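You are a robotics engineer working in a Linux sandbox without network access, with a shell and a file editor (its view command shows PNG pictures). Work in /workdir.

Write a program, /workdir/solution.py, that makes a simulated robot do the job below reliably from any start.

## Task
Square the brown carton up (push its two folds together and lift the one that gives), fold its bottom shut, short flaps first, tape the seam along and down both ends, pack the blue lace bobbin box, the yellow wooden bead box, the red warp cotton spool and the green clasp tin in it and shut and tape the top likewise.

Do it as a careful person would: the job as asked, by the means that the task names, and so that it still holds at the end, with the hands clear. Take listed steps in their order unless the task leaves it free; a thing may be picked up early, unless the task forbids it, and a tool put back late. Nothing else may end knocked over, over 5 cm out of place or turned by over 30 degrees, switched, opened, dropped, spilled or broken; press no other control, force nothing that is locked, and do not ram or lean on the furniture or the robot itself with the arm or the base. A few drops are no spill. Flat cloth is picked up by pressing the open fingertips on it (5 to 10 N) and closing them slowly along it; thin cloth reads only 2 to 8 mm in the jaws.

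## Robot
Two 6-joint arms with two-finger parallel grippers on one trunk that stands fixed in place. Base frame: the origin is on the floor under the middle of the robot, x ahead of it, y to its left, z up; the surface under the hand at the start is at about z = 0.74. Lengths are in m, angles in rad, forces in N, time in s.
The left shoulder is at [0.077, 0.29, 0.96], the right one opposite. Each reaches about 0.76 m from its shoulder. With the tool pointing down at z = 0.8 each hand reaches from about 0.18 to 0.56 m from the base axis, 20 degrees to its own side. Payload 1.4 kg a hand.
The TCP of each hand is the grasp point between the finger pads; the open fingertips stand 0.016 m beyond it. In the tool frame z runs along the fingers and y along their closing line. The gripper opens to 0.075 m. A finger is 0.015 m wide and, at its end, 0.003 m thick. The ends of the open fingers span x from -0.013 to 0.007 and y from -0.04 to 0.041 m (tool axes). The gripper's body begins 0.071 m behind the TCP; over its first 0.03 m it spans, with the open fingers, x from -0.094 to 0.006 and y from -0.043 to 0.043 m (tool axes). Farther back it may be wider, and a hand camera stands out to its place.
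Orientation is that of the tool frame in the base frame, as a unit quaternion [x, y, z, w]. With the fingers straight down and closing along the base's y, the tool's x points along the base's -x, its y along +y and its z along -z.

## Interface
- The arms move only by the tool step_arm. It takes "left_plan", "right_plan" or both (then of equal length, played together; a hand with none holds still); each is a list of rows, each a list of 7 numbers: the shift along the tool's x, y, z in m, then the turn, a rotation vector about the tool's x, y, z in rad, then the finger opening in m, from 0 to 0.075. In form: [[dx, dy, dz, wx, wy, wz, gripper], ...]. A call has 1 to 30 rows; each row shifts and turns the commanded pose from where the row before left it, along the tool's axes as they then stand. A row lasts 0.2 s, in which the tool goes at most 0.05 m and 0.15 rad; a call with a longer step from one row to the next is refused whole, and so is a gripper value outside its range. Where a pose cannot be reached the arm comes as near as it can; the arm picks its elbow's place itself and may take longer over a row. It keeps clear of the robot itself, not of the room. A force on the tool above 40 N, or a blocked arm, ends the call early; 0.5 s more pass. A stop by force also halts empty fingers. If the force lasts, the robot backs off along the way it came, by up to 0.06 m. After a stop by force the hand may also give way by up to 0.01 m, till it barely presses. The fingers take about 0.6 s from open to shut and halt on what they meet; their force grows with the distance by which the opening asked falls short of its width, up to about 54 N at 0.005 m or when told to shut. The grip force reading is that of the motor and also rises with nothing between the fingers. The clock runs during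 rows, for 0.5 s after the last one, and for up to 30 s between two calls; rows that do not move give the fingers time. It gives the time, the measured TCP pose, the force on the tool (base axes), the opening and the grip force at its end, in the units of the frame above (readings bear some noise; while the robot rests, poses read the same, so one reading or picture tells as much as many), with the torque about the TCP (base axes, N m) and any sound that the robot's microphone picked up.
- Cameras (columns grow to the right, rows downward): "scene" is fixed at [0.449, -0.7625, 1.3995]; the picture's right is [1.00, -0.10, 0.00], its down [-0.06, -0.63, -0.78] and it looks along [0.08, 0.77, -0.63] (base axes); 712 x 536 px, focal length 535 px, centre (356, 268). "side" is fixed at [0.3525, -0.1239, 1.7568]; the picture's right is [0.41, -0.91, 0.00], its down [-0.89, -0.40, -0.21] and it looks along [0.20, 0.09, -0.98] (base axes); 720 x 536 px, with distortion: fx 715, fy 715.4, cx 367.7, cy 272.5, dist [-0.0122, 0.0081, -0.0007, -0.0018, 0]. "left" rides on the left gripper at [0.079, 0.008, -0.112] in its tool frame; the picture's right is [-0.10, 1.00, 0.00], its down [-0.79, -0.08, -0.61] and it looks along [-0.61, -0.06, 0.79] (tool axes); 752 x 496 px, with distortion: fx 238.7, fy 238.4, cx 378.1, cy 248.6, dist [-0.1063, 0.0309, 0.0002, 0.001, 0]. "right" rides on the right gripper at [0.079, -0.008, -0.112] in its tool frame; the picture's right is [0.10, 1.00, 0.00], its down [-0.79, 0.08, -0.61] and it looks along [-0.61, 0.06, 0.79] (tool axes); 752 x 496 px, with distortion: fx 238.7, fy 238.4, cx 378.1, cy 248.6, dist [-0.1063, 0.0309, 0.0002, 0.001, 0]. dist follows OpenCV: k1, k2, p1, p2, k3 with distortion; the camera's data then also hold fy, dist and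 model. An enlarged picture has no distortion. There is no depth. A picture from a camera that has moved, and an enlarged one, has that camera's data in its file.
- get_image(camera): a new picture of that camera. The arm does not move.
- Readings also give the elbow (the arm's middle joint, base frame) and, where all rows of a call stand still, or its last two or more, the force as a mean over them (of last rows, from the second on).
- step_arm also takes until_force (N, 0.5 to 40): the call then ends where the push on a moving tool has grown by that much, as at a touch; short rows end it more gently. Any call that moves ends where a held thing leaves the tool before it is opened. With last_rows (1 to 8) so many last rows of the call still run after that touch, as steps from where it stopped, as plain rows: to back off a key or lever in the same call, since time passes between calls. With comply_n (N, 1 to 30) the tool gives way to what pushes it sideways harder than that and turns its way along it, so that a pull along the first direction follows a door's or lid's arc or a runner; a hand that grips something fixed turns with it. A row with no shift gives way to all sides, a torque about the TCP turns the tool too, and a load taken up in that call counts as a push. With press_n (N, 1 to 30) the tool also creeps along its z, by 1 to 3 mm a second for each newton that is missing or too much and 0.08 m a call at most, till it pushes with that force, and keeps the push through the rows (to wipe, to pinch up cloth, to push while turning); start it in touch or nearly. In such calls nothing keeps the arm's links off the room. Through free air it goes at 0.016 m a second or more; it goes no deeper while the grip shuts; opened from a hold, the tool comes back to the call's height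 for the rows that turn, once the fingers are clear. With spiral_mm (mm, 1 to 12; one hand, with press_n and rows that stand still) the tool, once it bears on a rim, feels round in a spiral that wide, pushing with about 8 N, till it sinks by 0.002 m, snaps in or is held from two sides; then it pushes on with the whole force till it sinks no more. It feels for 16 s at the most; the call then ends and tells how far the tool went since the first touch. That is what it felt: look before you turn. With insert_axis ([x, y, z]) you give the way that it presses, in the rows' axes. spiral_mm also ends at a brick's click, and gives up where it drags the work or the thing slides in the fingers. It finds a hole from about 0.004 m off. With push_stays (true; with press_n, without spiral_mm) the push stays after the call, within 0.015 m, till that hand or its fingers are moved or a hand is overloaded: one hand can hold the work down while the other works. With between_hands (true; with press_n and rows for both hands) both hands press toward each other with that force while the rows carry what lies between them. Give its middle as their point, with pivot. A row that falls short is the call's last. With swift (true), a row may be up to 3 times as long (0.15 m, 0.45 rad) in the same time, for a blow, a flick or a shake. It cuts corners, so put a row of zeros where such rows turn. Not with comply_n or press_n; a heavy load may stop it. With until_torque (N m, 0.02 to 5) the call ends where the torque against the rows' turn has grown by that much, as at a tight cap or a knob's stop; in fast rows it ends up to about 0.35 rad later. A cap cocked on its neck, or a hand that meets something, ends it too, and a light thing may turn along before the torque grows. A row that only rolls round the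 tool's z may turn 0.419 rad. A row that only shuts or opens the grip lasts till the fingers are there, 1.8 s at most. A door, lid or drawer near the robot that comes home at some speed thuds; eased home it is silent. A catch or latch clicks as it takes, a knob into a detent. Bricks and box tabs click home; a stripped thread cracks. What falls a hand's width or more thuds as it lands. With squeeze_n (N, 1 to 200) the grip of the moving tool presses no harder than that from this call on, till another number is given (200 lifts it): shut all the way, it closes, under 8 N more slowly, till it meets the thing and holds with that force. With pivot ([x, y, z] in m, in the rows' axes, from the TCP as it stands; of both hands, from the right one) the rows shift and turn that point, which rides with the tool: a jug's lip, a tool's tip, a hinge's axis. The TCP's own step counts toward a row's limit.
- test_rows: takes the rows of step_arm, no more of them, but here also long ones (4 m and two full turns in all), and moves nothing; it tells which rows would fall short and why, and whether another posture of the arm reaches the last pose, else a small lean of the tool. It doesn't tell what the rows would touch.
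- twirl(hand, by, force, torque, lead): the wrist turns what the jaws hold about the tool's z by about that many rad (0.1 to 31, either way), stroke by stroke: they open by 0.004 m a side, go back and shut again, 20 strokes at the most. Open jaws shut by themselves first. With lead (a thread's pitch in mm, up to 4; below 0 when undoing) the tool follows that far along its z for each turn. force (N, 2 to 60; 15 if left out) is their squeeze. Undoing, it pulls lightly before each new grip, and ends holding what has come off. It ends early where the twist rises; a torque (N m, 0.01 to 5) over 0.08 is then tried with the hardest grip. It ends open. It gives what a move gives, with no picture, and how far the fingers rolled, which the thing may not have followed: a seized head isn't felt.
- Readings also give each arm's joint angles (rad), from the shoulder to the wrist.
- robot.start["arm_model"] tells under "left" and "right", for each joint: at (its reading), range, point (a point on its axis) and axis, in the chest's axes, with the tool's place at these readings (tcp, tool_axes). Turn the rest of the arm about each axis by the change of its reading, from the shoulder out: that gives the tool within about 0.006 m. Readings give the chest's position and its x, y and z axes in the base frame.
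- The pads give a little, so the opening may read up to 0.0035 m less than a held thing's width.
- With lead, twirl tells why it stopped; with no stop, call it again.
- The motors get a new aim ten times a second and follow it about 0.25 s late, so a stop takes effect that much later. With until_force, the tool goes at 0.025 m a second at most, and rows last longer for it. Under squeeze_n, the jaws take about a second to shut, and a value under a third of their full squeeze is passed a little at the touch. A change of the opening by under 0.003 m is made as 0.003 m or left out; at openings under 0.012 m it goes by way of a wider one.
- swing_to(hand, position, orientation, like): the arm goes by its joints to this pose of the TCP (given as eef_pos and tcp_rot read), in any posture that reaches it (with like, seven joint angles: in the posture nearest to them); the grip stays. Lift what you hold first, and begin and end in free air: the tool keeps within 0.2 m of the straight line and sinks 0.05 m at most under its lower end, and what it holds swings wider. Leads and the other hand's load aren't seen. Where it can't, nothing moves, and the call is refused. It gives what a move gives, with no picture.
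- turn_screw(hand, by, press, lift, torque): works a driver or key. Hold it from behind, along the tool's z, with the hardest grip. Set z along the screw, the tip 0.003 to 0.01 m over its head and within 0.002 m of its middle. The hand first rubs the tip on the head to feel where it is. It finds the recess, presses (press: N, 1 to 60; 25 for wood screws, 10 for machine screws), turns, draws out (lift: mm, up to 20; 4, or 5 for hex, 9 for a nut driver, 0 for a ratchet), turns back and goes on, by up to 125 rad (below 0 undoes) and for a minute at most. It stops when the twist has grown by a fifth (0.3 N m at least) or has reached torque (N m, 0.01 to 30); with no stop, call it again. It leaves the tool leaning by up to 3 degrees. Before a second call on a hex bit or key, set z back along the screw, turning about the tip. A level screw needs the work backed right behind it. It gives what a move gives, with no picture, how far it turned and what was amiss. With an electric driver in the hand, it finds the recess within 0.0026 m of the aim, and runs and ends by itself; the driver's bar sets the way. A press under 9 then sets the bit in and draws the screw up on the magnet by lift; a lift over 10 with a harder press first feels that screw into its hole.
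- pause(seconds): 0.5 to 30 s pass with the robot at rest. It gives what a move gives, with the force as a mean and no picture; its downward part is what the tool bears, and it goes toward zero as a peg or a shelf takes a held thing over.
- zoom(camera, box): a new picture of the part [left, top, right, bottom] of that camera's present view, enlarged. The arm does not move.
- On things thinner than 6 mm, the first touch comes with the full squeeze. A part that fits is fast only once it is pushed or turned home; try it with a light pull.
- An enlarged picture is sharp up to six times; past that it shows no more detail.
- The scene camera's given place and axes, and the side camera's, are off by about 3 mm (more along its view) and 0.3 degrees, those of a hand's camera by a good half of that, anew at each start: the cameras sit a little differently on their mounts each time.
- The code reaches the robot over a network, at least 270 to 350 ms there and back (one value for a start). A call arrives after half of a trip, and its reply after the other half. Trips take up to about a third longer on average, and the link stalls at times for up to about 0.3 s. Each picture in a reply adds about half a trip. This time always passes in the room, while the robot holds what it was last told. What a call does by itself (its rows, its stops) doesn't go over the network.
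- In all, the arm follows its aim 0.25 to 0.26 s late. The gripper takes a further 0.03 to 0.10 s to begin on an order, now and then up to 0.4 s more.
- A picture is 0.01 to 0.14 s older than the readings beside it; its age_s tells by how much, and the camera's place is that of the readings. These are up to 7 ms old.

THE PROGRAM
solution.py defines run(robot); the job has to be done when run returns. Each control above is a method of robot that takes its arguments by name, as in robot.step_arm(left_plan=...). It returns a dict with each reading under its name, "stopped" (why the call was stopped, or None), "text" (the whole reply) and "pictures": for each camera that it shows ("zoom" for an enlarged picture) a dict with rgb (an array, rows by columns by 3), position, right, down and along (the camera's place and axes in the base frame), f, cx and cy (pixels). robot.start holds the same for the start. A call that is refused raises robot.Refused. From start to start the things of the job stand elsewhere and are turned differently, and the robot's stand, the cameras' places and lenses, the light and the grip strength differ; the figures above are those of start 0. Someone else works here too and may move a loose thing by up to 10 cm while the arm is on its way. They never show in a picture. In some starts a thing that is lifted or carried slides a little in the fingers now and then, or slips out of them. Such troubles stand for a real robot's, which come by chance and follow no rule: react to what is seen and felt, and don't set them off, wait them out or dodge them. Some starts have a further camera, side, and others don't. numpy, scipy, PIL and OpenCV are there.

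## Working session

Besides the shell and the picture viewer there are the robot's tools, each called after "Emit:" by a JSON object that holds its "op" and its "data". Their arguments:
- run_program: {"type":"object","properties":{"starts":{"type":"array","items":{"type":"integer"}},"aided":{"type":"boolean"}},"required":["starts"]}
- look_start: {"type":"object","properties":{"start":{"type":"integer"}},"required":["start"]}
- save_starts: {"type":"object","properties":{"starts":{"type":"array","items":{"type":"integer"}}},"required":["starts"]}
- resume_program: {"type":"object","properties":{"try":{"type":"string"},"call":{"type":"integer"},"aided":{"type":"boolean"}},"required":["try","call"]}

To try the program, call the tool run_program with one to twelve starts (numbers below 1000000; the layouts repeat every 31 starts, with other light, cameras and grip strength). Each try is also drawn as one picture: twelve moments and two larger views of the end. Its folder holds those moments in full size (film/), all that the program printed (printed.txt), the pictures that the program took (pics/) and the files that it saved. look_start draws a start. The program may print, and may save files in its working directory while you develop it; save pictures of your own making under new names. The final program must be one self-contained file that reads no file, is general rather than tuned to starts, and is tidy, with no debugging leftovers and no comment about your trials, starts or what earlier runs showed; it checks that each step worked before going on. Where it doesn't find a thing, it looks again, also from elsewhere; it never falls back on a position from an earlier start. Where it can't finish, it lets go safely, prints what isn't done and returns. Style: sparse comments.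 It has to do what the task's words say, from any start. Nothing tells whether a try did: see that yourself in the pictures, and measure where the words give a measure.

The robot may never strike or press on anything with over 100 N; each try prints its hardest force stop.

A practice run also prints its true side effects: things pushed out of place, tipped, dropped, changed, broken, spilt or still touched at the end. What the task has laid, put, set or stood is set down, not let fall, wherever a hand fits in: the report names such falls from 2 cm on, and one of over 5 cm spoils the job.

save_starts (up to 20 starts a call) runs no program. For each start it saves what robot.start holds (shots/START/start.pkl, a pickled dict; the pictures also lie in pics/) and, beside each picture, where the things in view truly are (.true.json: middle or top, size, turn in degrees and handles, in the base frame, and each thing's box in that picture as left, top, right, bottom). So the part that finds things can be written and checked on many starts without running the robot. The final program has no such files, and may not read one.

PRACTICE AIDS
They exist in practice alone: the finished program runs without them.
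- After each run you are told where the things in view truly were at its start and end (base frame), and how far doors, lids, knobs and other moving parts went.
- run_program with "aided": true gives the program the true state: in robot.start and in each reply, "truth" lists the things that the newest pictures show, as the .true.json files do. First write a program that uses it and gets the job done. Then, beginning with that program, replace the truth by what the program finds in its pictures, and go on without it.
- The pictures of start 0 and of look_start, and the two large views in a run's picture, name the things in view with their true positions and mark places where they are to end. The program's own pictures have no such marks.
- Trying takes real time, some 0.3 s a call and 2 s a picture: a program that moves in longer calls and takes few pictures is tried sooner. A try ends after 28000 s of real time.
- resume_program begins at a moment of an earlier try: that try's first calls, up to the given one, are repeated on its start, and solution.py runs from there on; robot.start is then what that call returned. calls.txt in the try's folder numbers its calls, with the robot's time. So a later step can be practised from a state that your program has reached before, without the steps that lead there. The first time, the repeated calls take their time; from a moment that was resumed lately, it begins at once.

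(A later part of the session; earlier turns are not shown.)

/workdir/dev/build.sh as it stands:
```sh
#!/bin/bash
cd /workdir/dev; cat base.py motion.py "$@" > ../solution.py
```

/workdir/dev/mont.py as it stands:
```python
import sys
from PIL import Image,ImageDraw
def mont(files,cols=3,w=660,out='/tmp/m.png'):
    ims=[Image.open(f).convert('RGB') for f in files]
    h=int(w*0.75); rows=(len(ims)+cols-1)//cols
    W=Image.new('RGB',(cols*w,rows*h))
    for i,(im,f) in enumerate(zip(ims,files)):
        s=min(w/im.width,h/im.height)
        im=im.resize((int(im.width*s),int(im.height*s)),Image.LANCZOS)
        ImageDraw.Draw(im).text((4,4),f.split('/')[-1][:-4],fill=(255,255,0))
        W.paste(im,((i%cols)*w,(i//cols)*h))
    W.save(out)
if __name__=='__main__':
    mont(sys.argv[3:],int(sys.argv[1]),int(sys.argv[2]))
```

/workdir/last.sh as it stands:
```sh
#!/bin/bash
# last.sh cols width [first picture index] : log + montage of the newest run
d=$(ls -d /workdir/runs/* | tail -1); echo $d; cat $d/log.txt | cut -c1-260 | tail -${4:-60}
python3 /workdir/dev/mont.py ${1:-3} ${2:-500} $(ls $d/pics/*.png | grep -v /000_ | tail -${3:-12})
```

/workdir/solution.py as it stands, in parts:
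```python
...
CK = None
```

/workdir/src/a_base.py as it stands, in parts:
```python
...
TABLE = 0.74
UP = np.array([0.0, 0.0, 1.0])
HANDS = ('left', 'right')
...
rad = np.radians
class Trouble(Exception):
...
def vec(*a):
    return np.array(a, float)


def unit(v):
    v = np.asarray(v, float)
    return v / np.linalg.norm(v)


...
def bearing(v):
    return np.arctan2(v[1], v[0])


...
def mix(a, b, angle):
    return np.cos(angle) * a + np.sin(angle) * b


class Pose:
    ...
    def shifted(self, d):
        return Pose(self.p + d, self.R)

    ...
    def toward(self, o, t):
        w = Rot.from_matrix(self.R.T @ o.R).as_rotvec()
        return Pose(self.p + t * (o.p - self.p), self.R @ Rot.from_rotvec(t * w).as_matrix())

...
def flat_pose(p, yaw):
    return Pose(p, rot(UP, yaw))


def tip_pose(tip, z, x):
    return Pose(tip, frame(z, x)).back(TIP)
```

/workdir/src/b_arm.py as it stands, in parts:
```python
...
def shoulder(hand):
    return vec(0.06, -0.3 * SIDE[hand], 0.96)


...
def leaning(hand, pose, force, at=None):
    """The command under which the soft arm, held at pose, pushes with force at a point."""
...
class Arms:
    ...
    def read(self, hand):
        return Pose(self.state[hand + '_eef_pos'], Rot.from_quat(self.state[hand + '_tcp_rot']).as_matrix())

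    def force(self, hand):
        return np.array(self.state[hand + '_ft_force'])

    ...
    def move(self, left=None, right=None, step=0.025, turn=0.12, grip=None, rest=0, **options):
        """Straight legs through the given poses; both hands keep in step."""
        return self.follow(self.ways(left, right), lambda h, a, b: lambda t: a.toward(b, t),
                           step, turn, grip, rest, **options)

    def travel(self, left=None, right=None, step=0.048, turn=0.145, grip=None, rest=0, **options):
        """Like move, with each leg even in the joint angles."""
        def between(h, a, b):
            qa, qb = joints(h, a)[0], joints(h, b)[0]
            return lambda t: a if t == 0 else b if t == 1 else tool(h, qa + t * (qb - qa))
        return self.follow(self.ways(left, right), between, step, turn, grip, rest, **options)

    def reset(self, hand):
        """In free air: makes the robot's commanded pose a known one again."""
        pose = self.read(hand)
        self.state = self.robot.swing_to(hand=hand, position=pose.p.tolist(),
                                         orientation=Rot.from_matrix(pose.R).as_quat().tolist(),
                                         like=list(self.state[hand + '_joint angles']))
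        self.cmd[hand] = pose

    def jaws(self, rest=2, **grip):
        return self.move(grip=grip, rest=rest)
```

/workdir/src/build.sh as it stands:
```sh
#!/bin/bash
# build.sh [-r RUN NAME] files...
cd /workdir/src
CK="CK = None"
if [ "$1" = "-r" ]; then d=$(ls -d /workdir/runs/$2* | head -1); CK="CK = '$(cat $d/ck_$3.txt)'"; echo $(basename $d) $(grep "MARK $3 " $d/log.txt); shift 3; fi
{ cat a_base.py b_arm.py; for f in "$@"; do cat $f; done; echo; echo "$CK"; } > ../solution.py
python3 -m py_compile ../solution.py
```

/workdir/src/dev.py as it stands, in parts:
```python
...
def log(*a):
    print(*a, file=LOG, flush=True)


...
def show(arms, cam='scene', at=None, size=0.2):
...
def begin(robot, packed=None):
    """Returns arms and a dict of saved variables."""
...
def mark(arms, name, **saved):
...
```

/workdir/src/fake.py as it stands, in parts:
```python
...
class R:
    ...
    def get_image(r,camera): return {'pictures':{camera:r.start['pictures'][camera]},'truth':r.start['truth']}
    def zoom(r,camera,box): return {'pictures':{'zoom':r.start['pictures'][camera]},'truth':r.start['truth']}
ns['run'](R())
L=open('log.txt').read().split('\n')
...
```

Emit:
{"op": "run_program", "data": {"starts": [27], "aided": true}}

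```text
start 27: the program ran to its end; ended at 48 s after 30 calls; force stops 0; side effects: none; picture: runs/020_start27/film.png
truly, at the start (base frame, m): blue lace bobbin box middle [0.439, 0.243, 0.754], turned -130.0 degrees; brown carton inside top [0.425, 0.058, 0.813], turned -93.0 degrees; yellow wooden bead box middle [0.662, 0.261, 0.758], turned -20.0 degrees; red warp cotton spool middle [0.544, 0.256, 0.761], turned 105.0 degrees; green clasp tin middle [0.721, 0.126, 0.757], turned -51.0 degrees; brown carton back bottom flap middle [0.376, -0.08, 0.75], turned to 0.0 degrees (shut 90.0, open 0.0); brown carton right bottom flap middle [0.378, -0.11, 0.744], turned to -0.0 degrees (shut 90.0, open 0.0); brown carton back wall middle [0.462, -0.084, 0.75], turned to 178.0 degrees (shut 90.0, open 0.0); brown carton right wall middle [0.46, -0.115, 0.744], turned to 2.0 degrees (shut 90.0, open 0.0); brown carton front bottom flap middle [0.384, 0.06, 0.741], turned to 0.0 degrees (shut 90.0, open 0.0); brown carton left bottom flap middle [0.389, 0.09, 0.747], turned to 0.0 degrees (shut 90.0, open 0.0); brown carton back top flap middle [0.547, -0.089, 0.75], turned to 0.0 degrees (shut 90.0, open 0.0); brown carton left wall middle [0.471, 0.085, 0.747], turned to 2.0 degrees (shut 90.0, open 0.0); brown carton right top flap middle [0.542, -0.119, 0.744], turned to -0.0 degrees (shut 90.0, open 0.0); brown carton front top flap middle [0.554, 0.051, 0.741], turned to 0.0 degrees (shut 90.0, open 0.0); brown carton left top flap middle [0.553, 0.081, 0.747], turned to 0.0 degrees (shut 90.0, open 0.0)
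truly, at the end (base frame, m): blue lace bobbin box middle [0.439, 0.243, 0.754], turned -130.0 degrees; brown carton inside top [0.426, 0.014, 0.813], turned -91.0 degrees; yellow wooden bead box middle [0.662, 0.261, 0.758], turned -20.0 degrees; red warp cotton spool middle [0.544, 0.256, 0.761], turned 105.0 degrees; green clasp tin middle [0.721, 0.126, 0.757], turned -51.0 degrees; brown carton right wall middle [0.468, -0.157, 0.744], turned to 2.0 degrees (shut 90.0, open 0.0); brown carton back wall middle [0.468, -0.127, 0.75], turned to 178.0 degrees (shut 90.0, open 0.0); brown carton right top flap middle [0.55, -0.159, 0.744], turned to 0.3 degrees (shut 90.0, open 0.0); brown carton right bottom flap middle [0.386, -0.156, 0.744], turned to 0.1 degrees (shut 90.0, open 0.0); brown carton back top flap middle [0.554, -0.129, 0.75], turned to 0.0 degrees (shut 90.0, open 0.0); brown carton back bottom flap middle [0.383, -0.126, 0.75], turned to 0.0 degrees (shut 90.0, open 0.0); brown carton left wall middle [0.471, 0.043, 0.747], turned to 2.0 degrees (shut 90.0, open 0.0); brown carton left bottom flap middle [0.389, 0.044, 0.747], turned to 0.0 degrees (shut 90.0, open 0.0); brown carton left top flap middle [0.553, 0.041, 0.747], turned to 0.0 degrees (shut 90.0, open 0.0); brown carton front bottom flap middle [0.385, 0.014, 0.742], turned to 0.1 degrees (shut 90.0, open 0.0); brown carton front top flap middle [0.556, 0.011, 0.742], turned to 0.0 degrees (shut 90.0, open 0.0)
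truly, parts that move: brown carton back bottom flap turns from 90 (shut) to 0 (open) degrees: 0 at the start, 0 to 0 on the way, 0 at the end; brown carton right bottom flap turns from 90 (shut) to 0 (open) degrees: -0 at the start, -0 to 0.1 on the way, 0.1 at the end; brown carton back wall turns from 90 (shut) to 0 (open) degrees: 178 at the start, 178 to 178 on the way, 178 at the end; brown carton right wall turns from 90 (shut) to 0 (open) degrees: 2 at the start, 2 to 2 on the way, 2 at the end; brown carton front bottom flap turns from 90 (shut) to 0 (open) degrees: 0 at the start, 0 to 0.1 on the way, 0.1 at the end; brown carton left bottom flap turns from 90 (shut) to 0 (open) degrees: 0 at the start, 0 to 0 on the way, 0 at the end; brown carton back top flap turns from 90 (shut) to 0 (open) degrees: 0 at the start, 0 to 0 on the way, 0 at the end; brown carton left wall turns from 90 (shut) to 0 (open) degrees: 2 at the start, 2 to 2 on the way, 2 at the end
```

```bash
cd /workdir; ./last.sh 4 450 8 60
```

```text
/workdir/runs/020_start27
   PIC1 bb=0 bt=0 bw=178 fb=0 ft=0 lb=0 lt=0 lw=2 rb=-0 rt=-0 rw=2
#2 t2 l [446 87 824] e[-1 -2 -1|-0 0 0] F[-5 2 0] o0.0 
#2 t2 r [436 -116 828] e[-1 -1 2|0 0 -0] F[-2 -0 1] o0.0 
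#3 t4 l [448 88 768] e[1 -1 1|-0 -0 0] F[0 -1 2] o0.0 
#3 t4 r [437 -117 769] e[-0 -2 2|-0 0 -0] F[0 1 1] o0.0 
#4 t9 l [452 -54 768] e[5 -6 3|-1 -1 0] F[0 -0 7] o0.0 
#4 t9 r [450 -249 766] e[4 1 0|1 -1 0] F[-3 -0 7] o0.0 
#5 t11 l [447 -48 819] e[0 -1 -6|-0 0 0] F[-1 0 -2] o0.0 
#5 t11 r [444 -250 821] e[-2 1 -4|0 0 0] F[0 -0 -2] o0.0 
[ 0.469 -0.11   0.74 ] 0.0
#9 t15 l [467 83 813] e[0 1 -1|0 -0 -0] F[5 -1 -1] o0.0 
#9 t15 r [467 -299 814] e[-1 -0 -0|-0 0 0] F[-5 0 2] o0.0 
#10 t16 l [468 83 767] e[1 1 3|0 -0 0] F[-0 0 2] o0.0 
#10 t16 r [469 -299 766] e[1 -0 1|-0 -0 0] F[0 0 2] o0.0 
#11 t18 l [466 82 749] e[0 0 3|0 -0 -0] F[-4 2 5] o0.0 
#11 t18 r [468 -300 757] e[0 -1 10|-0 0 0] F[-4 -1 26] o0.0 
dz {'left': np.float64(-0.004939522128082796), 'right': np.float64(0.002309844396469307)}
#12 t20 l [466 66 754] e[-0 3 -0|1 0 0] F[-2 3 2] o0.0 
#12 t20 r [469 -282 760] e[1 -5 -0|-1 -0 0] F[-2 -2 2] o0.0 
   PIC13 bb=0 bt=0 bw=178 fb=0 ft=-0 lb=0 lt=0 lw=2 rb=0 rt=0 rw=2
#14 t22 r [469 -282 760] e[1 -5 -0|-1 -0 0] F[-1 -2 2] o0.0 
== MARK touch call 14
#15 t23 l [461 30 772] e[0 1 -0|0 -0 0] F[-2 1 -0] o0.0 
#15 t23 r [467 -232 768] e[2 -2 0|-1 -0 0] F[-3 -1 1] o0.0 
   PIC16 bb=0 bt=0 bw=178 fb=0 ft=0 lb=0 lt=0 lw=2 rb=0 rt=0 rw=2
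#17 t26 l [466 53 757] e[2 -6 4|-2 -0 -0] F[-1 -1 1] o0.0 
#17 t26 r [468 -227 852] e[0 -0 -0|0 -0 0] F[5 1 -1] o0.0 
   PIC18 bb=0 bt=0 bw=178 fb=0 ft=0 lb=0 lt=0 lw=2 rb=0 rt=0 rw=2
#19 t31 l [466 67 754] e[0 -1 1|-0 0 -0] F[-3 1 1] o0.0 
#19 t31 r [465 -88 876] e[-0 1 0|0 -0 0] F[-5 -4 -1] o0.0 
   PIC20 bb=0 bt=0 bw=178 fb=0 ft=0 lb=0 lt=0 lw=2 rb=0 rt=0 rw=2
#21 t33 l [465 188 947] e[-1 -1 -3|-0 0 -0] F[5 -0 -0] o0.0 
   PIC22 bb=0 bt=0 bw=178 fb=0 ft=0 lb=0 lt=0 lw=2 rb=0 rt=0 rw=2
#23 t35 r [465 -88 876] e[-0 1 1|0 -0 0] F[-5 -3 -1] o0.0 
== MARK held call 23
   !!MARGIN right -6.7 row 3 [ 40.  76.  14.  95. 123.  38.]
#24 t37 r [465 -16 815] e[16 13 -4|4 -4 0] F[-3 -4 -0] o0.0 
   PIC25 bb=0 bt=0 bw=178 fb=0 ft=0 lb=0 lt=0 lw=2 rb=0 rt=0 rw=2
   !!MARGIN right 1.5 row 0 [ 42.  75.  25.  82. 118.  39.]
#26 t41 r [465 1 773] e[1 -2 3|-1 -0 0] F[4 4 6] o0.0 
   PIC27 bb=0 bt=0 bw=178 fb=0 ft=0 lb=0 lt=0 lw=2 rb=0 rt=0 rw=2
#28 t46 r [468 -177 952] e[0 1 -2|0 0 -0] F[5 2 1] o0.0 
   PIC29 bb=0 bt=0 bw=178 fb=0 ft=0 lb=0 lt=0 lw=2 rb=0 rt=0 rw=2
#30 t48 r [468 -177 952] e[0 1 -2|0 0 -0] F[3 2 -0] o0.0 
== MARK square call 30
```

View /tmp/m.png

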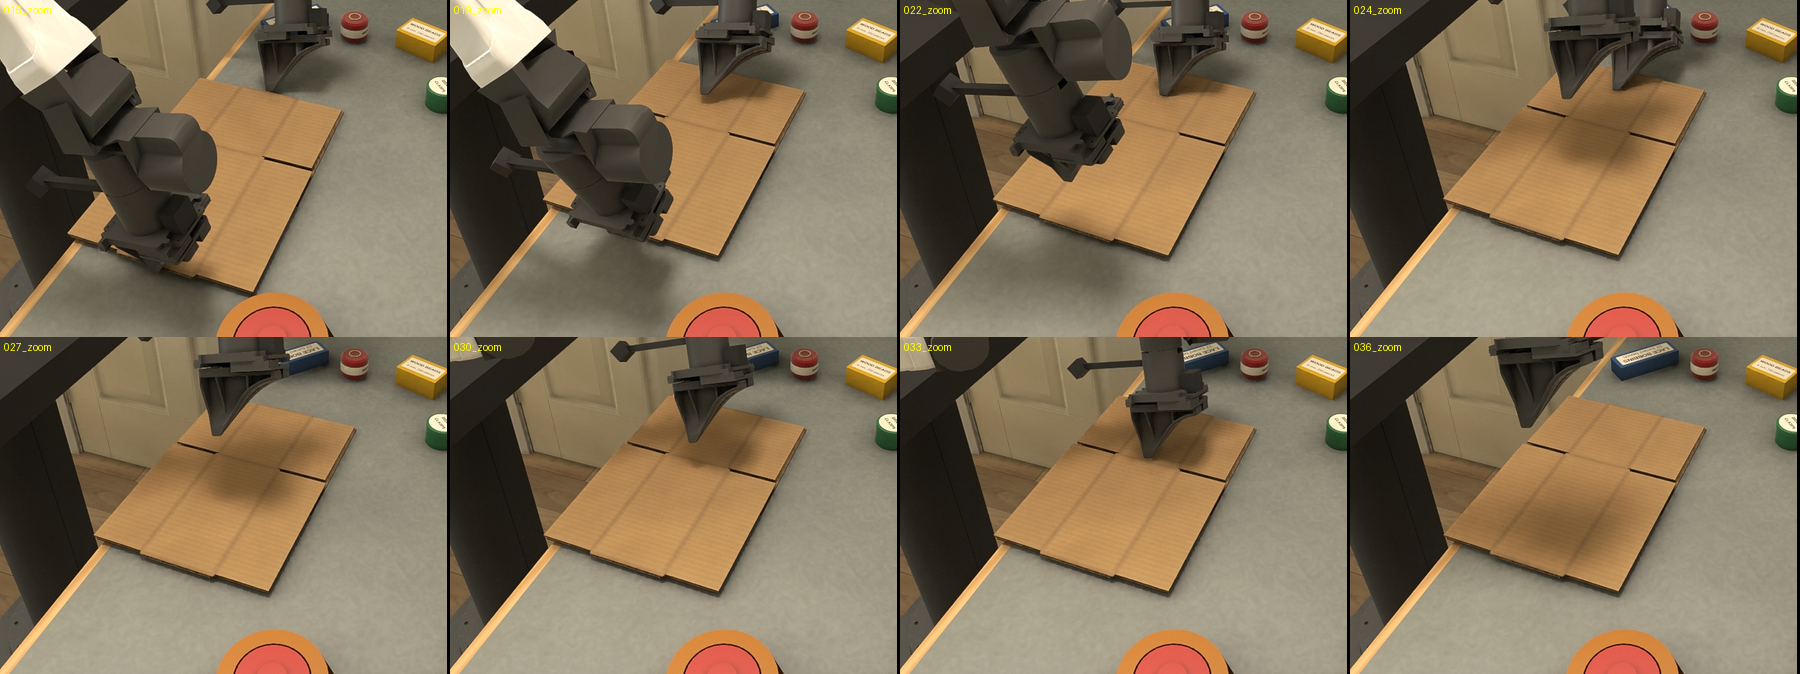

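```bash
cd /workdir/src; python3 - <<'E'
s=open('b_arm.py').read()
s=s.replace('''    def jaws(self''','''    def feel(self, **poses):
        """Lowers fingertips from just above poses until they bear; gives the height errors found."""
        self.move(**{h: p.shifted(0.008 * UP) for h, p in poses.items()}, step=0.02)
        found = {}
        for depth in np.arange(0.002, 0.025, 0.005):
            todo = {h: p.shifted(-depth * UP) for h, p in poses.items() if h not in found}
            self.move(**todo, rest=1)
            for h in todo:
                if self.read(h).p[2] - todo[h].p[2] > 0.0055:
                    found[h] = self.read(h).p[2] - poses[h].p[2]
            if len(found) == len(poses):
                return found
        raise Trouble('a fingertip found nothing to stand on')

    def jaws(self''')
open('b_arm.py','w').write(s)
s=open('fake.py').read()
s=s.replace("ns['run'](R())","ns['Arms'].feel=lambda self,**p:(self.move(**p),{h:0 for h in p})[1]\nns['run'](R())")
open('fake.py','w').write(s)
E
cat > x_sq.py <<'E'
def flat_truth(A):
    t = A.robot.truth['brown carton back wall']
    v = -unit(vec(*t['axis'][:2], 0)); u = np.cross(v, UP)
    return flat_pose(vec(*t['centre'][:2], TABLE) - 0.07 * u, bearing(v))


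def drag(A, F, G):
    spots = {'left': vec(-0.02, 0.1, 0.009), 'right': vec(-0.02, -0.1, 0.010)}
    def pose(h, P, dz=0, over=0):
        out = unit((P(spots[h]) - shoulder(h)) * (1, 1, 0))
        return tip_pose(P(spots[h]) + dz * UP + over * unit(G(spots[h]) - F(spots[h])), mix(-UP, out, rad(12)), -out)
    A.travel(*[pose(h, F, 0.06) for h in HANDS], grip={'left': 0, 'right': 0})
    A.move(*[pose(h, F, 0.002) for h in HANDS])
    A.move(*[[pose(h, F)] * 5 + [pose(h, F.toward(G, k / 4)) for k in range(1, 5)] + [pose(h, G, 0, 0.012)] for h in HANDS], step=0.009, press_n=7)
    A.move(*[pose(h, G, 0.06) for h in HANDS])
    for h in HANDS:
        A.reset(h)


def square(A, F, dz=None):
    v = F.R[:, 0]; u = np.cross(v, UP)
    o = F.p - 0.07 * u
    def blocker(gap, lift=0, tilt=27):
        return tip_pose(o - (gap + 0.103) * u + (lift + dz['left']) * UP, mix(mix(-UP, u, rad(tilt)), v, rad(10)), -v)
    def lifter(angle, lean, force=(0, 0), depth=0.011, lift=0, gap=0, pitch=15):
        C = o - 0.02 * v + (0.1 + gap + dz['u']) * u + (0.006 + lift + dz['right']) * UP + 0.14 * mix(u, UP, rad(angle))
        z = mix(mix(-UP, u, rad(lean)), v, rad(pitch))
        n = mix(u, UP, rad(lean))
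        P = tip_pose(C + depth * z + (0.004 + 0.25 * depth) * n, z, -v)
        return leaning('right', P, -force[0] * u - force[1] * UP)
    if dz is None:
        dz = {'left': 0, 'right': 0, 'u': 0}
        A.travel(blocker(0.012, 0.06), lifter(2, 0, lift=0.06, gap=0.012))
        dz.update(A.feel(left=blocker(0.012), right=lifter(2, 0, gap=0.012)))
        A.move(blocker(0.012, -0.003), lifter(2, 0, gap=0.012, lift=0.004))
        A.move(right=lifter(2, 0, gap=-0.034, lift=0.004), step=0.008, rest=1)
        dz['u'] = (A.read('right').p - lifter(2, 0).p) @ u
        log('dz', dz)
        show(A, at=F.p, size=0.3)
        mark(A, 'touch', F=F, dz=dz)
    A.move(right=[lifter(2, 0, (8, 0), lift=0.003), lifter(3, 0, (18, 0), lift=0.003)], step=0.015)
    show(A, at=F.p, size=0.3)
    A.move(right=[lifter(a, 0, (f, 0)) for a, f in [(8, 18), (16, 15), (26, 11), (36, 8), (45, 6)]], step=0.012)
    show(A, at=F.p, size=0.3)
    plan = [(55, 0, 5, 0, 20), (65, 0, 4, 0, 25), (75, 5, 4, 0, 30), (85, 15, 4, 2, 30), (95, 22, 4, 5, 30), (105, 25, 3, 7, 30)]
    A.move(blocker(0.012, -0.002, 42), [lifter(a, l, (f, d), pitch=p) for a, l, f, d, p in plan], step=0.015)
    show(A, at=F.p, size=0.3)
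    A.move([blocker(0.05, 0.02, 42), blocker(0.13, 0.2, 20)], step=0.04)
    show(A, at=F.p, size=0.3)
    mark(A, 'held', F=F, dz=dz)
    A.move(right=[lifter(a, 22, (2, 7), pitch=30) for a in (115, 125, 135, 145)], step=0.015)
    show(A, at=F.p, size=0.3)
    A.move(right=[lifter(a, 12, (1, 6), 0.008, pitch=30) for a in (155, 165, 172)], step=0.015, rest=3)
    show(A, at=F.p, size=0.3)
    A.move(right=[lifter(a, 12, (1, 2), 0.008, pitch=30) for a in (160, 145, 130, 115, 100, 90)] + [lifter(85, 10, lift=0.06, gap=0.02, pitch=30)], step=0.015)
    show(A, at=F.p, size=0.3)
    mark(A, 'square', F=F)


def run(robot):
    A, S = begin(robot, CK)
    if S:
        return square(A, S['F'], S['dz'])
    show(A)
    F = flat_truth(A)
    G = flat_pose((0.47, -0.15, TABLE), 0)
    drag(A, F, G)
    A.robot.get_image(camera='side')
    F = flat_truth(A)
    log(F.p, np.degrees(F.yaw))
    square(A, F)
E
./build.sh dev.py x_sq.py; python3 fake.py 27
```

```text
== MARK touch call 14
   !!MARGIN right -1.3 row 12 [ 49.  74.  14.  89. 124.  46.]
   !!MARGIN right -1.3 row 0 [ 49.  74.  14.  89. 124.  46.]
== MARK held call 23
   !!MARGIN right -0.1 row 0 [ 50.  74.  15.  88. 123.  46.]
   !!MARGIN right -0.0 row 0 [ 53.  81.  14.  81. 122.  51.]
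   !!MARGIN right 0.0 row 2 [ 53.  82.  14.  75. 120.  50.]
== MARK square call 30
#30 t41 r [441 -47 951] e[-0 0 0|-0 0 -0] F[-1 -0 0] o0.0 ['']
```

Emit:
{"op": "run_program", "data": {"starts": [27], "aided": true}}

```text
start 27: the program ran to its end; ended at 53 s after 33 calls; force stops 0; side effects: none; picture: runs/021_start27/film.png
truly, at the start (base frame, m): blue lace bobbin box middle [0.439, 0.243, 0.754], turned -130.0 degrees; brown carton inside top [0.425, 0.058, 0.813], turned -93.0 degrees; yellow wooden bead box middle [0.662, 0.261, 0.758], turned -20.0 degrees; red warp cotton spool middle [0.544, 0.256, 0.761], turned 105.0 degrees; green clasp tin middle [0.721, 0.126, 0.757], turned -51.0 degrees; brown carton back bottom flap middle [0.376, -0.08, 0.75], turned to 0.0 degrees (shut 90.0, open 0.0); brown carton right bottom flap middle [0.378, -0.11, 0.744], turned to -0.0 degrees (shut 90.0, open 0.0); brown carton back wall middle [0.462, -0.084, 0.75], turned to 178.0 degrees (shut 90.0, open 0.0); brown carton right wall middle [0.46, -0.115, 0.744], turned to 2.0 degrees (shut 90.0, open 0.0); brown carton front bottom flap middle [0.384, 0.06, 0.741], turned to 0.0 degrees (shut 90.0, open 0.0); brown carton left bottom flap middle [0.389, 0.09, 0.747], turned to 0.0 degrees (shut 90.0, open 0.0); brown carton back top flap middle [0.547, -0.089, 0.75], turned to 0.0 degrees (shut 90.0, open 0.0); brown carton left wall middle [0.471, 0.085, 0.747], turned to 2.0 degrees (shut 90.0, open 0.0); brown carton right top flap middle [0.542, -0.119, 0.744], turned to -0.0 degrees (shut 90.0, open 0.0); brown carton front top flap middle [0.554, 0.051, 0.741], turned to 0.0 degrees (shut 90.0, open 0.0); brown carton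 left top flap middle [0.553, 0.081, 0.747], turned to 0.0 degrees (shut 90.0, open 0.0)
truly, at the end (base frame, m): brown carton middle [0.495, 0.095, 0.741], turned -95.0 degrees; blue lace bobbin box middle [0.441, 0.264, 0.754], turned -136.0 degrees; brown carton inside top [0.45, 0.099, 0.813], turned -95.0 degrees; yellow wooden bead box middle [0.662, 0.261, 0.758], turned -20.0 degrees; red warp cotton spool middle [0.544, 0.256, 0.761], turned 105.0 degrees; green clasp tin middle [0.721, 0.126, 0.757], turned -51.0 degrees; brown carton back wall middle [0.493, 0.075, 0.883], turned to 98.4 degrees (shut 90.0, open 0.0); brown carton back bottom flap middle [0.408, 0.082, 0.883], turned to 0.0 degrees (shut 90.0, open 0.0); brown carton left wall middle [0.502, 0.186, 0.813], turned to 81.6 degrees (shut 90.0, open 0.0); brown carton left bottom flap middle [0.42, 0.192, 0.813], turned to 1.4 degrees (shut 90.0, open 0.0); brown carton back top flap middle [0.578, 0.068, 0.883], turned to 0.0 degrees (shut 90.0, open 0.0); brown carton left top flap middle [0.584, 0.18, 0.813], turned to -0.0 degrees (shut 90.0, open 0.0); brown carton right wall middle [0.486, -0.016, 0.812], turned to 81.6 degrees (shut 90.0, open 0.0); brown carton right bottom flap middle [0.404, -0.009, 0.812], turned to 1.4 degrees (shut 90.0, open 0.0); brown carton front bottom flap middle [0.41, 0.102, 0.742], turned to 0.8 degrees (shut 90.0, open 0.0); brown carton right top flap middle [0.568, -0.023, 0.812], turned to 0.1 degrees (shut 90.0, open 0.0)
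truly, parts that move: brown carton back bottom flap turns from 90 (shut) to 0 (open) degrees: 0 at the start, 0 to 0 on the way, 0 at the end; brown carton right bottom flap turns from 90 (shut) to 0 (open) degrees: -0 at the start, -0 to 1.7 on the way, 1.4 at the end; brown carton back wall turns from 90 (shut) to 0 (open) degrees: 178 at the start, 46.1 to 178 on the way, 98.4 at the end; brown carton right wall turns from 90 (shut) to 0 (open) degrees: 2 at the start, 2 to 133.9 on the way, 81.6 at the end; brown carton front bottom flap turns from 90 (shut) to 0 (open) degrees: 0 at the start, 0 to 0.8 on the way, 0.8 at the end; brown carton left bottom flap turns from 90 (shut) to 0 (open) degrees: 0 at the start, -0.2 to 1.6 on the way, 1.4 at the end; brown carton back top flap turns from 90 (shut) to 0 (open) degrees: 0 at the start, 0 to 0 on the way, 0 at the end; brown carton left wall turns from 90 (shut) to 0 (open) degrees: 2 at the start, 2 to 133.9 on the way, 81.6 at the end
```

```bash
cd /workdir; ./last.sh 4 450 8 60
```

```text
/workdir/runs/021_start27
   PIC1 bb=0 bt=0 bw=178 fb=0 ft=0 lb=0 lt=0 lw=2 rb=-0 rt=-0 rw=2
#2 t2 l [447 87 825] e[-1 -1 0|-0 0 0] F[-5 2 0] o0.0 
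#2 t2 r [437 -115 828] e[-0 -1 2|-0 -0 -0] F[1 1 2] o0.0 
#3 t4 l [449 88 768] e[1 -1 1|-0 -0 0] F[-0 -0 2] o0.0 
#3 t4 r [437 -116 769] e[-0 -2 1|-0 0 -0] F[-3 -1 2] o0.0 
#4 t10 l [450 -50 770] e[2 10 5|3 -1 -0] F[-1 3 6] o0.0 
#4 t10 r [450 -249 765] e[2 14 -1|4 -0 -0] F[2 3 8] o0.0 
#5 t11 l [448 -48 821] e[1 0 -3|0 -0 -0] F[1 -2 -2] o0.0 
#5 t11 r [445 -251 819] e[-2 -0 -7|0 0 0] F[1 1 -2] o0.0 
[ 0.4703 -0.128   0.74  ] 0.5729386976834859
#9 t16 l [465 65 813] e[-1 1 -1|0 0 -0] F[4 -1 -1] o0.0 
#9 t16 r [450 -316 815] e[-1 1 -1|-0 0 -0] F[6 0 -1] o0.0 
#10 t18 l [466 66 764] e[0 2 2|0 -0 0] F[0 -0 2] o0.0 
#10 t18 r [451 -317 766] e[0 0 2|-0 -0 -0] F[-1 0 2] o0.0 
#11 t19 l [466 65 753] e[-0 1 1|0 0 0] F[-2 1 1] o0.0 
#11 t19 r [451 -317 758] e[0 0 4|-0 0 -0] F[-3 0 10] o0.0 
#12 t20 l [465 65 749] e[-0 1 2|0 -0 -0] F[-4 2 4] o0.0 
#12 t20 r [451 -316 757] e[-0 1 8|0 0 -0] F[-2 0 19] o0.0 
#13 t21 l [465 64 748] e[-1 -1 6|-1 0 -0] F[-5 6 10] o0.0 
#14 t22 l [465 64 749] e[-1 -0 4|-1 1 0] F[-4 4 5] o0.0 
#14 t22 r [452 -316 760] e[1 1 -1|0 -0 -0] F[2 0 -0] o0.0 
#15 t25 r [450 -283 761] e[-1 -12 0|-3 0 0] F[-1 -5 -1] o0.0 
dz {'left': np.float64(-0.005739522128082708), 'right': np.float64(0.0009844413302044774), 'u': np.float64(-0.022080944865494768)}
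   PIC16 bb=0 bt=0 bw=178 fb=0 ft=0 lb=0 lt=0 lw=2 rb=0 rt=0 rw=2
#17 t26 r [450 -283 761] e[-1 -12 -0|-3 0 0] F[-1 -5 0] o0.0 
== MARK touch call 17
#18 t28 r [446 -268 762] e[-2 -42 -8|-12 0 0] F[2 -14 -0] o0.0 
   PIC19 bb=0 bt=0 bw=178 fb=0 ft=0 lb=0 lt=0 lw=2 rb=0 rt=0 rw=2
#20 t31 r [445 -252 850] e[-5 -30 -2|-8 1 0] F[4 -10 1] o0.0 
   PIC21 bb=0 bt=0 bw=178 fb=0 ft=0 lb=0 lt=-0 lw=2 rb=0 rt=0 rw=2
#22 t35 l [475 75 746] e[9 8 2|2 -2 1] F[1 5 4] o0.0 
#22 t35 r [443 -97 882] e[1 -8 4|-2 -0 0] F[-3 -4 2] o0.0 
   PIC23 bb=0 bw=74 fb=1 ft=0 lb=-0 lt=-0 lw=106 rb=0 rt=0 rw=106 carton[0.481, -0.037, 0.743] -95.0 1
#24 t38 l [464 179 946] e[-1 -1 -3|-0 0 0] F[5 -2 1] o0.0 
   PIC25 bb=0 bt=0 bw=76 fb=1 ft=0 lb=-0 lw=104 rb=0 rt=0 rw=104 carton[0.479, -0.031, 0.741] -92.0 0
#26 t40 r [442 -94 880] e[0 -5 2|-1 0 0] F[-2 -3 1] o0.0 
== MARK held call 26
#27 t42 r [440 -19 826] e[-0 -4 2|-1 -0 0] F[-2 -3 2] o0.0 
   PIC28 bb=0 bt=0 bw=46 fb=1 ft=0 lb=-0 lw=134 rb=0 rt=0 rw=134 carton[0.481, 0.004, 0.741] -96.0 0
#29 t46 r [440 -4 772] e[2 -6 5|-1 -0 -0] F[1 -2 4] o0.0 
   PIC30 bb=0 bt=0 bw=55 fb=1 ft=0 lb=2 lw=125 rb=2 rt=0 rw=125 carton[0.493, 0.07, 0.741] -99.0 0
#31 t51 r [449 -175 950] e[1 -0 -2|-0 0 -0] F[-2 -0 -1] o0.0 
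   PIC32 bb=0 bt=0 bw=98 fb=1 lb=1 lt=-0 lw=82 rb=1 rt=0 rw=82 carton[0.495, 0.095, 0.741] -95.0 0
#33 t53 r [450 -175 951] e[1 -0 -1|-0 0 -0] F[0 0 -2] o0.0 
== MARK square call 33
```

View /tmp/m.png

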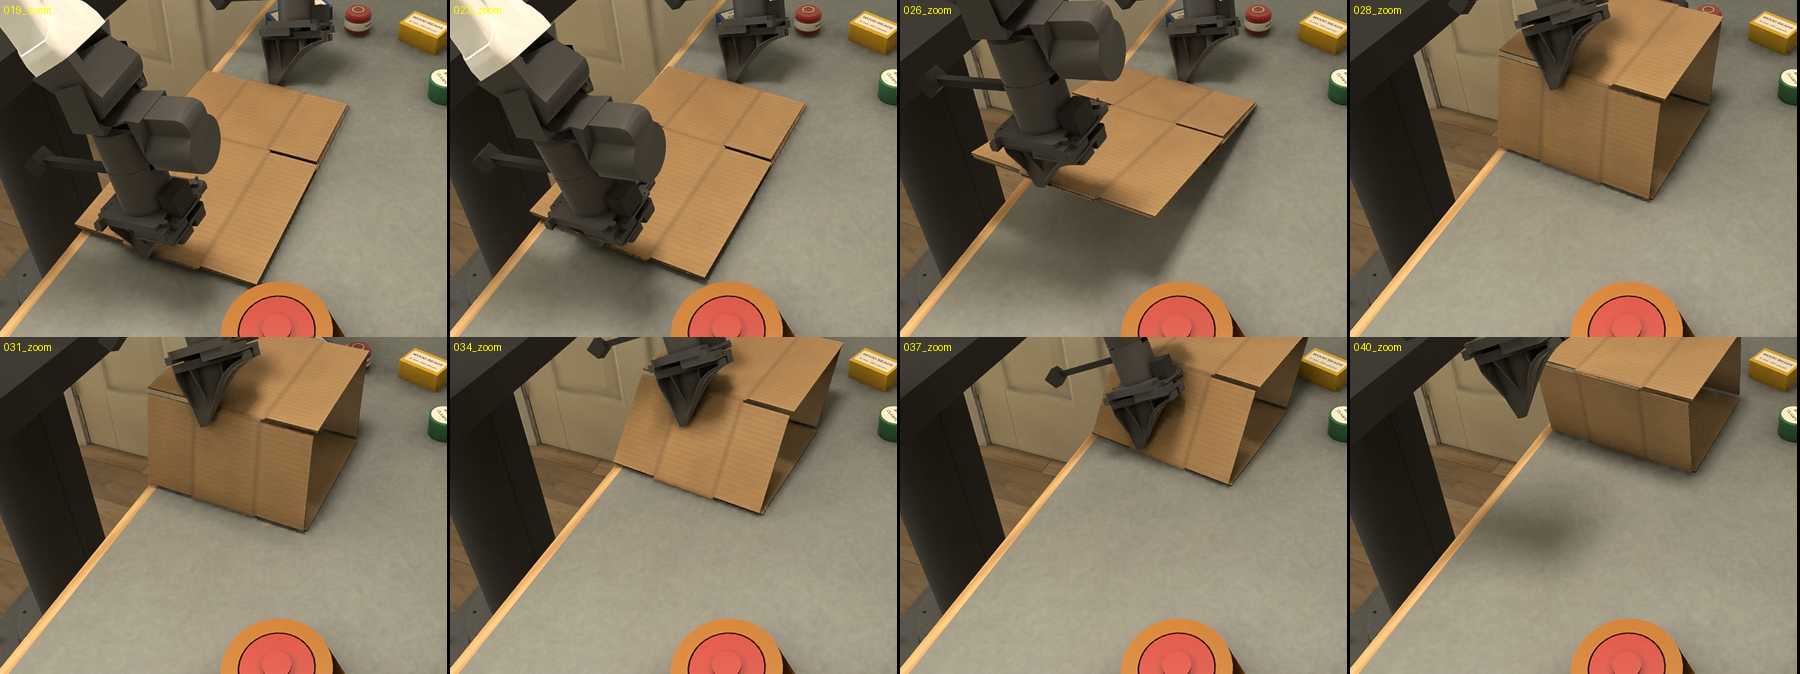

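```bash
cd /workdir/src; python3 - <<'E'
s=open('x_sq.py').read()
a=s.index("    A.move(right=[lifter(2, 0, (8, 0)"); b=s.index("def run(")
s=s[:a]+'''    dz['u'] -= 0.015
    for lean, f, lift in [(0, 14, 0.003), (0, 19, 0.003), (0, 24, 0.003), (0, 24, 0.012), (0, 29, 0.012)]:
        A.move(right=lifter(2, lean, (f, 0), lift=lift), step=0.015, rest=2)
        A.move(left=A.cmd['left'])
        th = show(A, at=F.p, size=0.2)
        if th['brown carton left wall']['now'] > 20:
            break
    A.robot.get_image(camera='right')
    A.robot.get_image(camera='left')


'''+s[b:]
open('x_sq2.py','w').write(s)
E
./build.sh -r 021 touch dev.py x_sq2.py
```

```text
021_start27 == MARK touch call 17
```

Emit:
{"op": "resume_program", "data": {"try": "021_start27", "call": 17, "aided": true}}

```text
start 27: the program ran to its end; ended at 44 s after 17 calls; force stops 0; side effects: carton is still touched; carton back is still touched; carton left is still touched; picture: runs/022_start27/film.png
truly, at the start (base frame, m): blue lace bobbin box middle [0.439, 0.243, 0.754], turned -130.0 degrees; brown carton inside top [0.425, 0.058, 0.813], turned -93.0 degrees; yellow wooden bead box middle [0.662, 0.261, 0.758], turned -20.0 degrees; red warp cotton spool middle [0.544, 0.256, 0.761], turned 105.0 degrees; green clasp tin middle [0.721, 0.126, 0.757], turned -51.0 degrees; brown carton back bottom flap middle [0.376, -0.08, 0.75], turned to 0.0 degrees (shut 90.0, open 0.0); brown carton right bottom flap middle [0.378, -0.11, 0.744], turned to -0.0 degrees (shut 90.0, open 0.0); brown carton back wall middle [0.462, -0.084, 0.75], turned to 178.0 degrees (shut 90.0, open 0.0); brown carton right wall middle [0.46, -0.115, 0.744], turned to 2.0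 degrees (shut 90.0, open 0.0); brown carton front bottom flap middle [0.384, 0.06, 0.741], turned to 0.0 degrees (shut 90.0, open 0.0); brown carton left bottom flap middle [0.389, 0.09, 0.747], turned to 0.0 degrees (shut 90.0, open 0.0); brown carton back top flap middle [0.547, -0.089, 0.75], turned to 0.0 degrees (shut 90.0, open 0.0); brown carton left wall middle [0.471, 0.085, 0.747], turned to 2.0 degrees (shut 90.0, open 0.0); brown carton right top flap middle [0.542, -0.119, 0.744], turned to -0.0 degrees (shut 90.0, open 0.0); brown carton front top flap middle [0.554, 0.051, 0.741], turned to 0.0 degrees (shut 90.0, open 0.0); brown carton left top flap middle [0.553, 0.081, 0.747], turned to 0.0 degrees (shut 90.0, open 0.0)
truly, at the end (base frame, m): brown carton middle [0.482, -0.021, 0.742], turned -96.0 degrees; blue lace bobbin box middle [0.439, 0.243, 0.754], turned -130.0 degrees; brown carton inside top [0.437, -0.017, 0.813], turned -96.0 degrees; yellow wooden bead box middle [0.662, 0.261, 0.758], turned -20.0 degrees; red warp cotton spool middle [0.544, 0.256, 0.761], turned 105.0 degrees; green clasp tin middle [0.721, 0.126, 0.757], turned -51.0 degrees; brown carton left wall middle [0.485, 0.009, 0.752], turned to 5.6 degrees (shut 90.0, open 0.0); brown carton right wall middle [0.465, -0.19, 0.748], turned to 5.6 degrees (shut 90.0, open 0.0); brown carton right bottom flap middle [0.383, -0.182, 0.748], turned to 0.1 degrees (shut 90.0, open 0.0); brown carton left bottom flap middle [0.403, 0.018, 0.752], turned to 0.0 degrees (shut 90.0, open 0.0); brown carton back wall middle [0.468, -0.16, 0.759], turned to 174.4 degrees (shut 90.0, open 0.0); brown carton left top flap middle [0.566, 0.001, 0.752], turned to 0.0 degrees (shut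 90.0, open 0.0); brown carton back bottom flap middle [0.383, -0.151, 0.759], turned to 0.0 degrees (shut 90.0, open 0.0); brown carton right top flap middle [0.546, -0.198, 0.748], turned to 0.3 degrees (shut 90.0, open 0.0); brown carton front bottom flap middle [0.397, -0.012, 0.742], turned to 0.1 degrees (shut 90.0, open 0.0); brown carton front top flap middle [0.567, -0.03, 0.742], turned to 0.4 degrees (shut 90.0, open 0.0)
truly, parts that move: brown carton back bottom flap turns from 90 (shut) to 0 (open) degrees: 0 at the start, 0 to 0 on the way, 0 at the end; brown carton right bottom flap turns from 90 (shut) to 0 (open) degrees: -0 at the start, -0 to 0.1 on the way, 0.1 at the end; brown carton back wall turns from 90 (shut) to 0 (open) degrees: 178 at the start, 174.4 to 178 on the way, 174.4 at the end; brown carton right wall turns from 90 (shut) to 0 (open) degrees: 2 at the start, 2 to 5.6 on the way, 5.6 at the end; brown carton front bottom flap turns from 90 (shut) to 0 (open) degrees: 0 at the start, 0 to 0.1 on the way, 0.1 at the end; brown carton left bottom flap turns from 90 (shut) to 0 (open) degrees: 0 at the start, 0 to 0 on the way, 0 at the end; brown carton back top flap turns from 90 (shut) to 0 (open) degrees: 0 at the start, 0 to 0 on the way, 0 at the end; brown carton left wall turns from 90 (shut) to 0 (open) degrees: 2 at the start, 2 to 5.6 on the way, 5.6 at the end
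```

```bash
cd /workdir; ./last.sh 3 600 3 60
```

```text
/workdir/runs/022_start27
#18 t28 r [447 -266 761] e[-2 -43 -4|-12 0 0] F[-1 -14 1] o0.0 
#19 t29 l [473 74 749] e[8 9 4|2 -1 1] F[0 10 13] o0.0 
   PIC20 bb=0 bt=0 bw=178 fb=0 ft=0 lb=0 lt=0 lw=2 rb=0 rt=0 rw=2
#21 t32 r [443 -259 760] e[-5 -51 -8|-15 0 -0] F[-3 -16 0] o0.0 
#22 t33 l [477 78 748] e[11 14 3|3 -2 1] F[-0 13 15] o0.0 
   PIC23 bb=0 bt=0 bw=178 fb=0 ft=0 lb=0 lt=0 lw=2 rb=0 rt=0 rw=2
#24 t35 r [442 -256 760] e[-5 -63 -14|-18 0 -0] F[-4 -19 1] o0.0 
#25 t36 l [477 79 749] e[12 15 3|3 -2 1] F[1 14 16] o0.0 
   PIC26 bb=0 bt=0 bw=178 fb=0 ft=0 lb=0 lt=0 lw=2 rb=0 rt=0 rw=2
#27 t38 r [441 -255 767] e[-5 -62 -15|-18 1 -1] F[-2 -19 -0] o0.0 
#28 t39 l [477 79 749] e[12 15 3|3 -2 1] F[1 13 15] o0.0 
   PIC29 bb=0 bw=175 fb=0 ft=0 lb=0 lt=0 lw=5 rb=0 rt=0 rw=5 carton[0.481, -0.026, 0.742] -95.0 0
#30 t41 r [439 -249 768] e[-5 -71 -20|-21 1 -1] F[-2 -24 1] o0.0 
#31 t42 l [479 83 748] e[14 19 3|4 -2 2] F[-1 18 20] o0.0 
   PIC32 bb=0 bw=174 fb=0 ft=0 lb=0 lt=0 lw=6 rb=0 rt=0 rw=6 carton[0.482, -0.021, 0.742] -96.0 0
```

View /tmp/m.png

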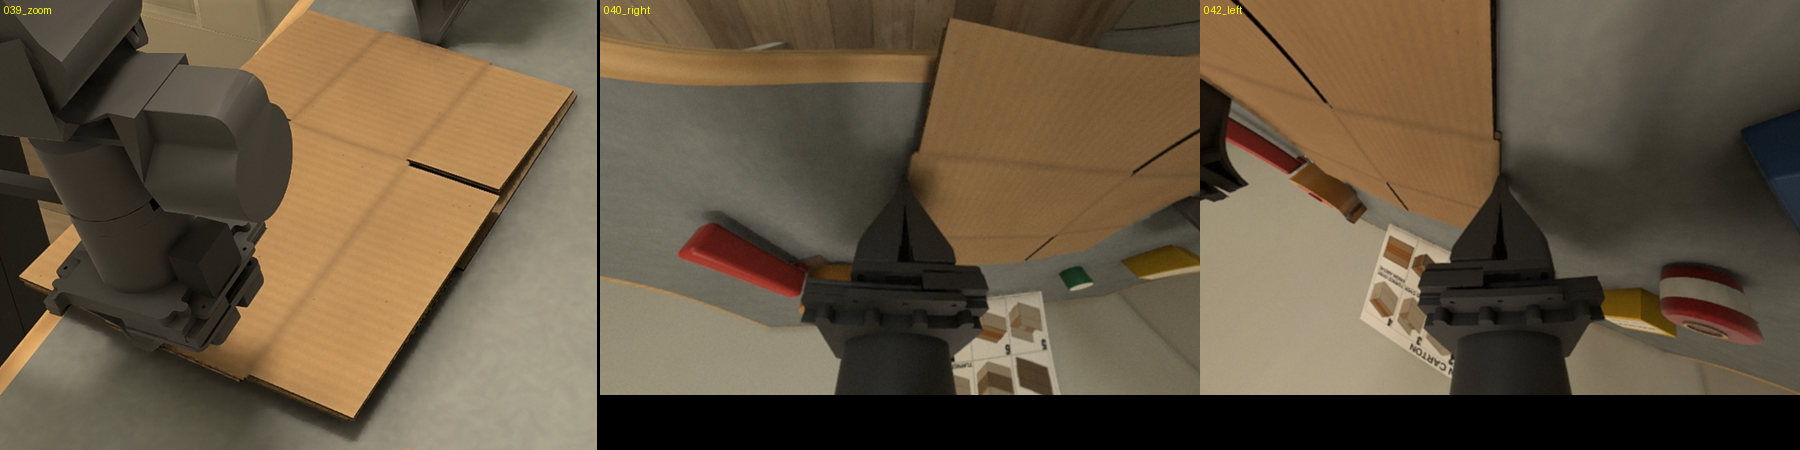

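```bash
cd /workdir/src; python3 - <<'E'
s=open('x_sq.py').read()
a=s.index("def square("); b=s.index("def run(")
s=s[:a]+'''def square(A, F, dz=None):
    v = F.R[:, 0]; u = np.cross(v, UP)
    o = F.p - 0.07 * u
    def blocker(gap, lift=0, tilt=27, push=0):
        P = tip_pose(o - (gap + 0.103) * u + (lift + dz['left']) * UP, mix(-UP, u, rad(tilt)), -v)
        return leaning('left', P, push * (u - 0.3 * UP))
    def lifter(angle, lean, force=(0, 0), depth=0.011, lift=0, gap=0):
        C = o + (0.1 + gap + dz['u']) * u + (0.006 + lift + dz['right']) * UP + 0.14 * mix(u, UP, rad(angle))
        z = mix(-UP, u, rad(lean))
        n = mix(u, UP, rad(lean))
        P = tip_pose(C + depth * z + (0.011 + 0.2 * depth + 8 * depth ** 2) * n, z, u)
        return leaning('right', P, -force[0] * u - force[1] * UP, C)
    if dz is None:
        dz = {'left': 0, 'right': 0, 'u': 0}
        A.travel(blocker(0.012, 0.06), lifter(2, 0, lift=0.06, gap=0.012), grip={'right': 0.045})
        dz.update(A.feel(left=blocker(0.012), right=lifter(2, 0, gap=0.012)))
        A.move(blocker(0.012, -0.003), lifter(2, 0, gap=0.012, lift=0.004))
        A.move(right=lifter(2, 0, gap=-0.038, lift=0.004), step=0.008, rest=1)
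        dz['u'] = (A.read('right').p - lifter(2, 0).p) @ u
        log('dz', dz)
        show(A, at=F.p, size=0.3)
        mark(A, 'touch', F=F, dz=dz)
    plan = [(2, 8), (2, 16), (3, 23), (8, 23)]
    A.move([blocker(0.012, -0.003, push=0.6 * f) for a, f in plan], [lifter(a, 0, (f, 0), lift=0.003) for a, f in plan], step=0.015)
    show(A, at=F.p, size=0.3)
    plan = [(16, 19), (26, 14), (36, 10), (45, 7)]
    A.move([blocker(0.012, -0.003, push=0.5 * f) for a, f in plan], [lifter(a, -5, (f, 0)) for a, f in plan], step=0.012)
    show(A, at=F.p, size=0.3)
    plan = [(55, -5, 5, 0.012), (65, -5, 4, 0.014), (75, 0, 4, 0.02), (85, 3, 4, 0.028), (95, 6, 3, 0.035), (108, 10, 3, 0.04)]
    A.move(blocker(0.012, -0.002, 45), [lifter(a, l, (f, 0), d) for a, l, f, d in plan], step=0.015)
    show(A, at=F.p, size=0.3)
    A.robot.get_image(camera='left')
    A.move([blocker(0.05, 0.02, 45), blocker(0.13, 0.2, 20)], step=0.04)
    show(A, at=F.p, size=0.3)
    mark(A, 'held', F=F, dz=dz)
    A.move(right=[lifter(a, 15, (2, 4), 0.04) for a in (118, 130)], step=0.015)
    show(A, at=F.p, size=0.3)
    A.move(right=[lifter(a, 18, (2, 4), 0.04) for a in (142,)], step=0.015, rest=15)
    show(A, at=F.p, size=0.3)
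    A.move(right=[lifter(a, 12, (1, 1), 0.035) for a in (130, 115, 100, 90)] + [lifter(85, 0, lift=0.06, gap=0.02)], step=0.015)
    show(A, at=F.p, size=0.3)
    mark(A, 'square', F=F)


'''+s[b:]
s=s.replace("(0.47, -0.15, TABLE)","(0.47, -0.19, TABLE)")
open('x_sq.py','w').write(s)
E
./build.sh dev.py x_sq.py; python3 fake.py 24
```

```text
   !!MARGIN left -10.1 row 18 [44. 85. 14. 69. 90. -1.]
   !!MARGIN left -9.4 row 0 [45. 83. 14. 72. 90. -0.]
   !!MARGIN left 0.6 row 0 [43. 75. 21. 72. 88.  3.]
== MARK touch call 14
== MARK held call 24
== MARK square call 31
#31 t42 r [395 -208 950] e[-0 0 -0|0 0 -0] F[0 -1 -0] o45.0 ['']
```

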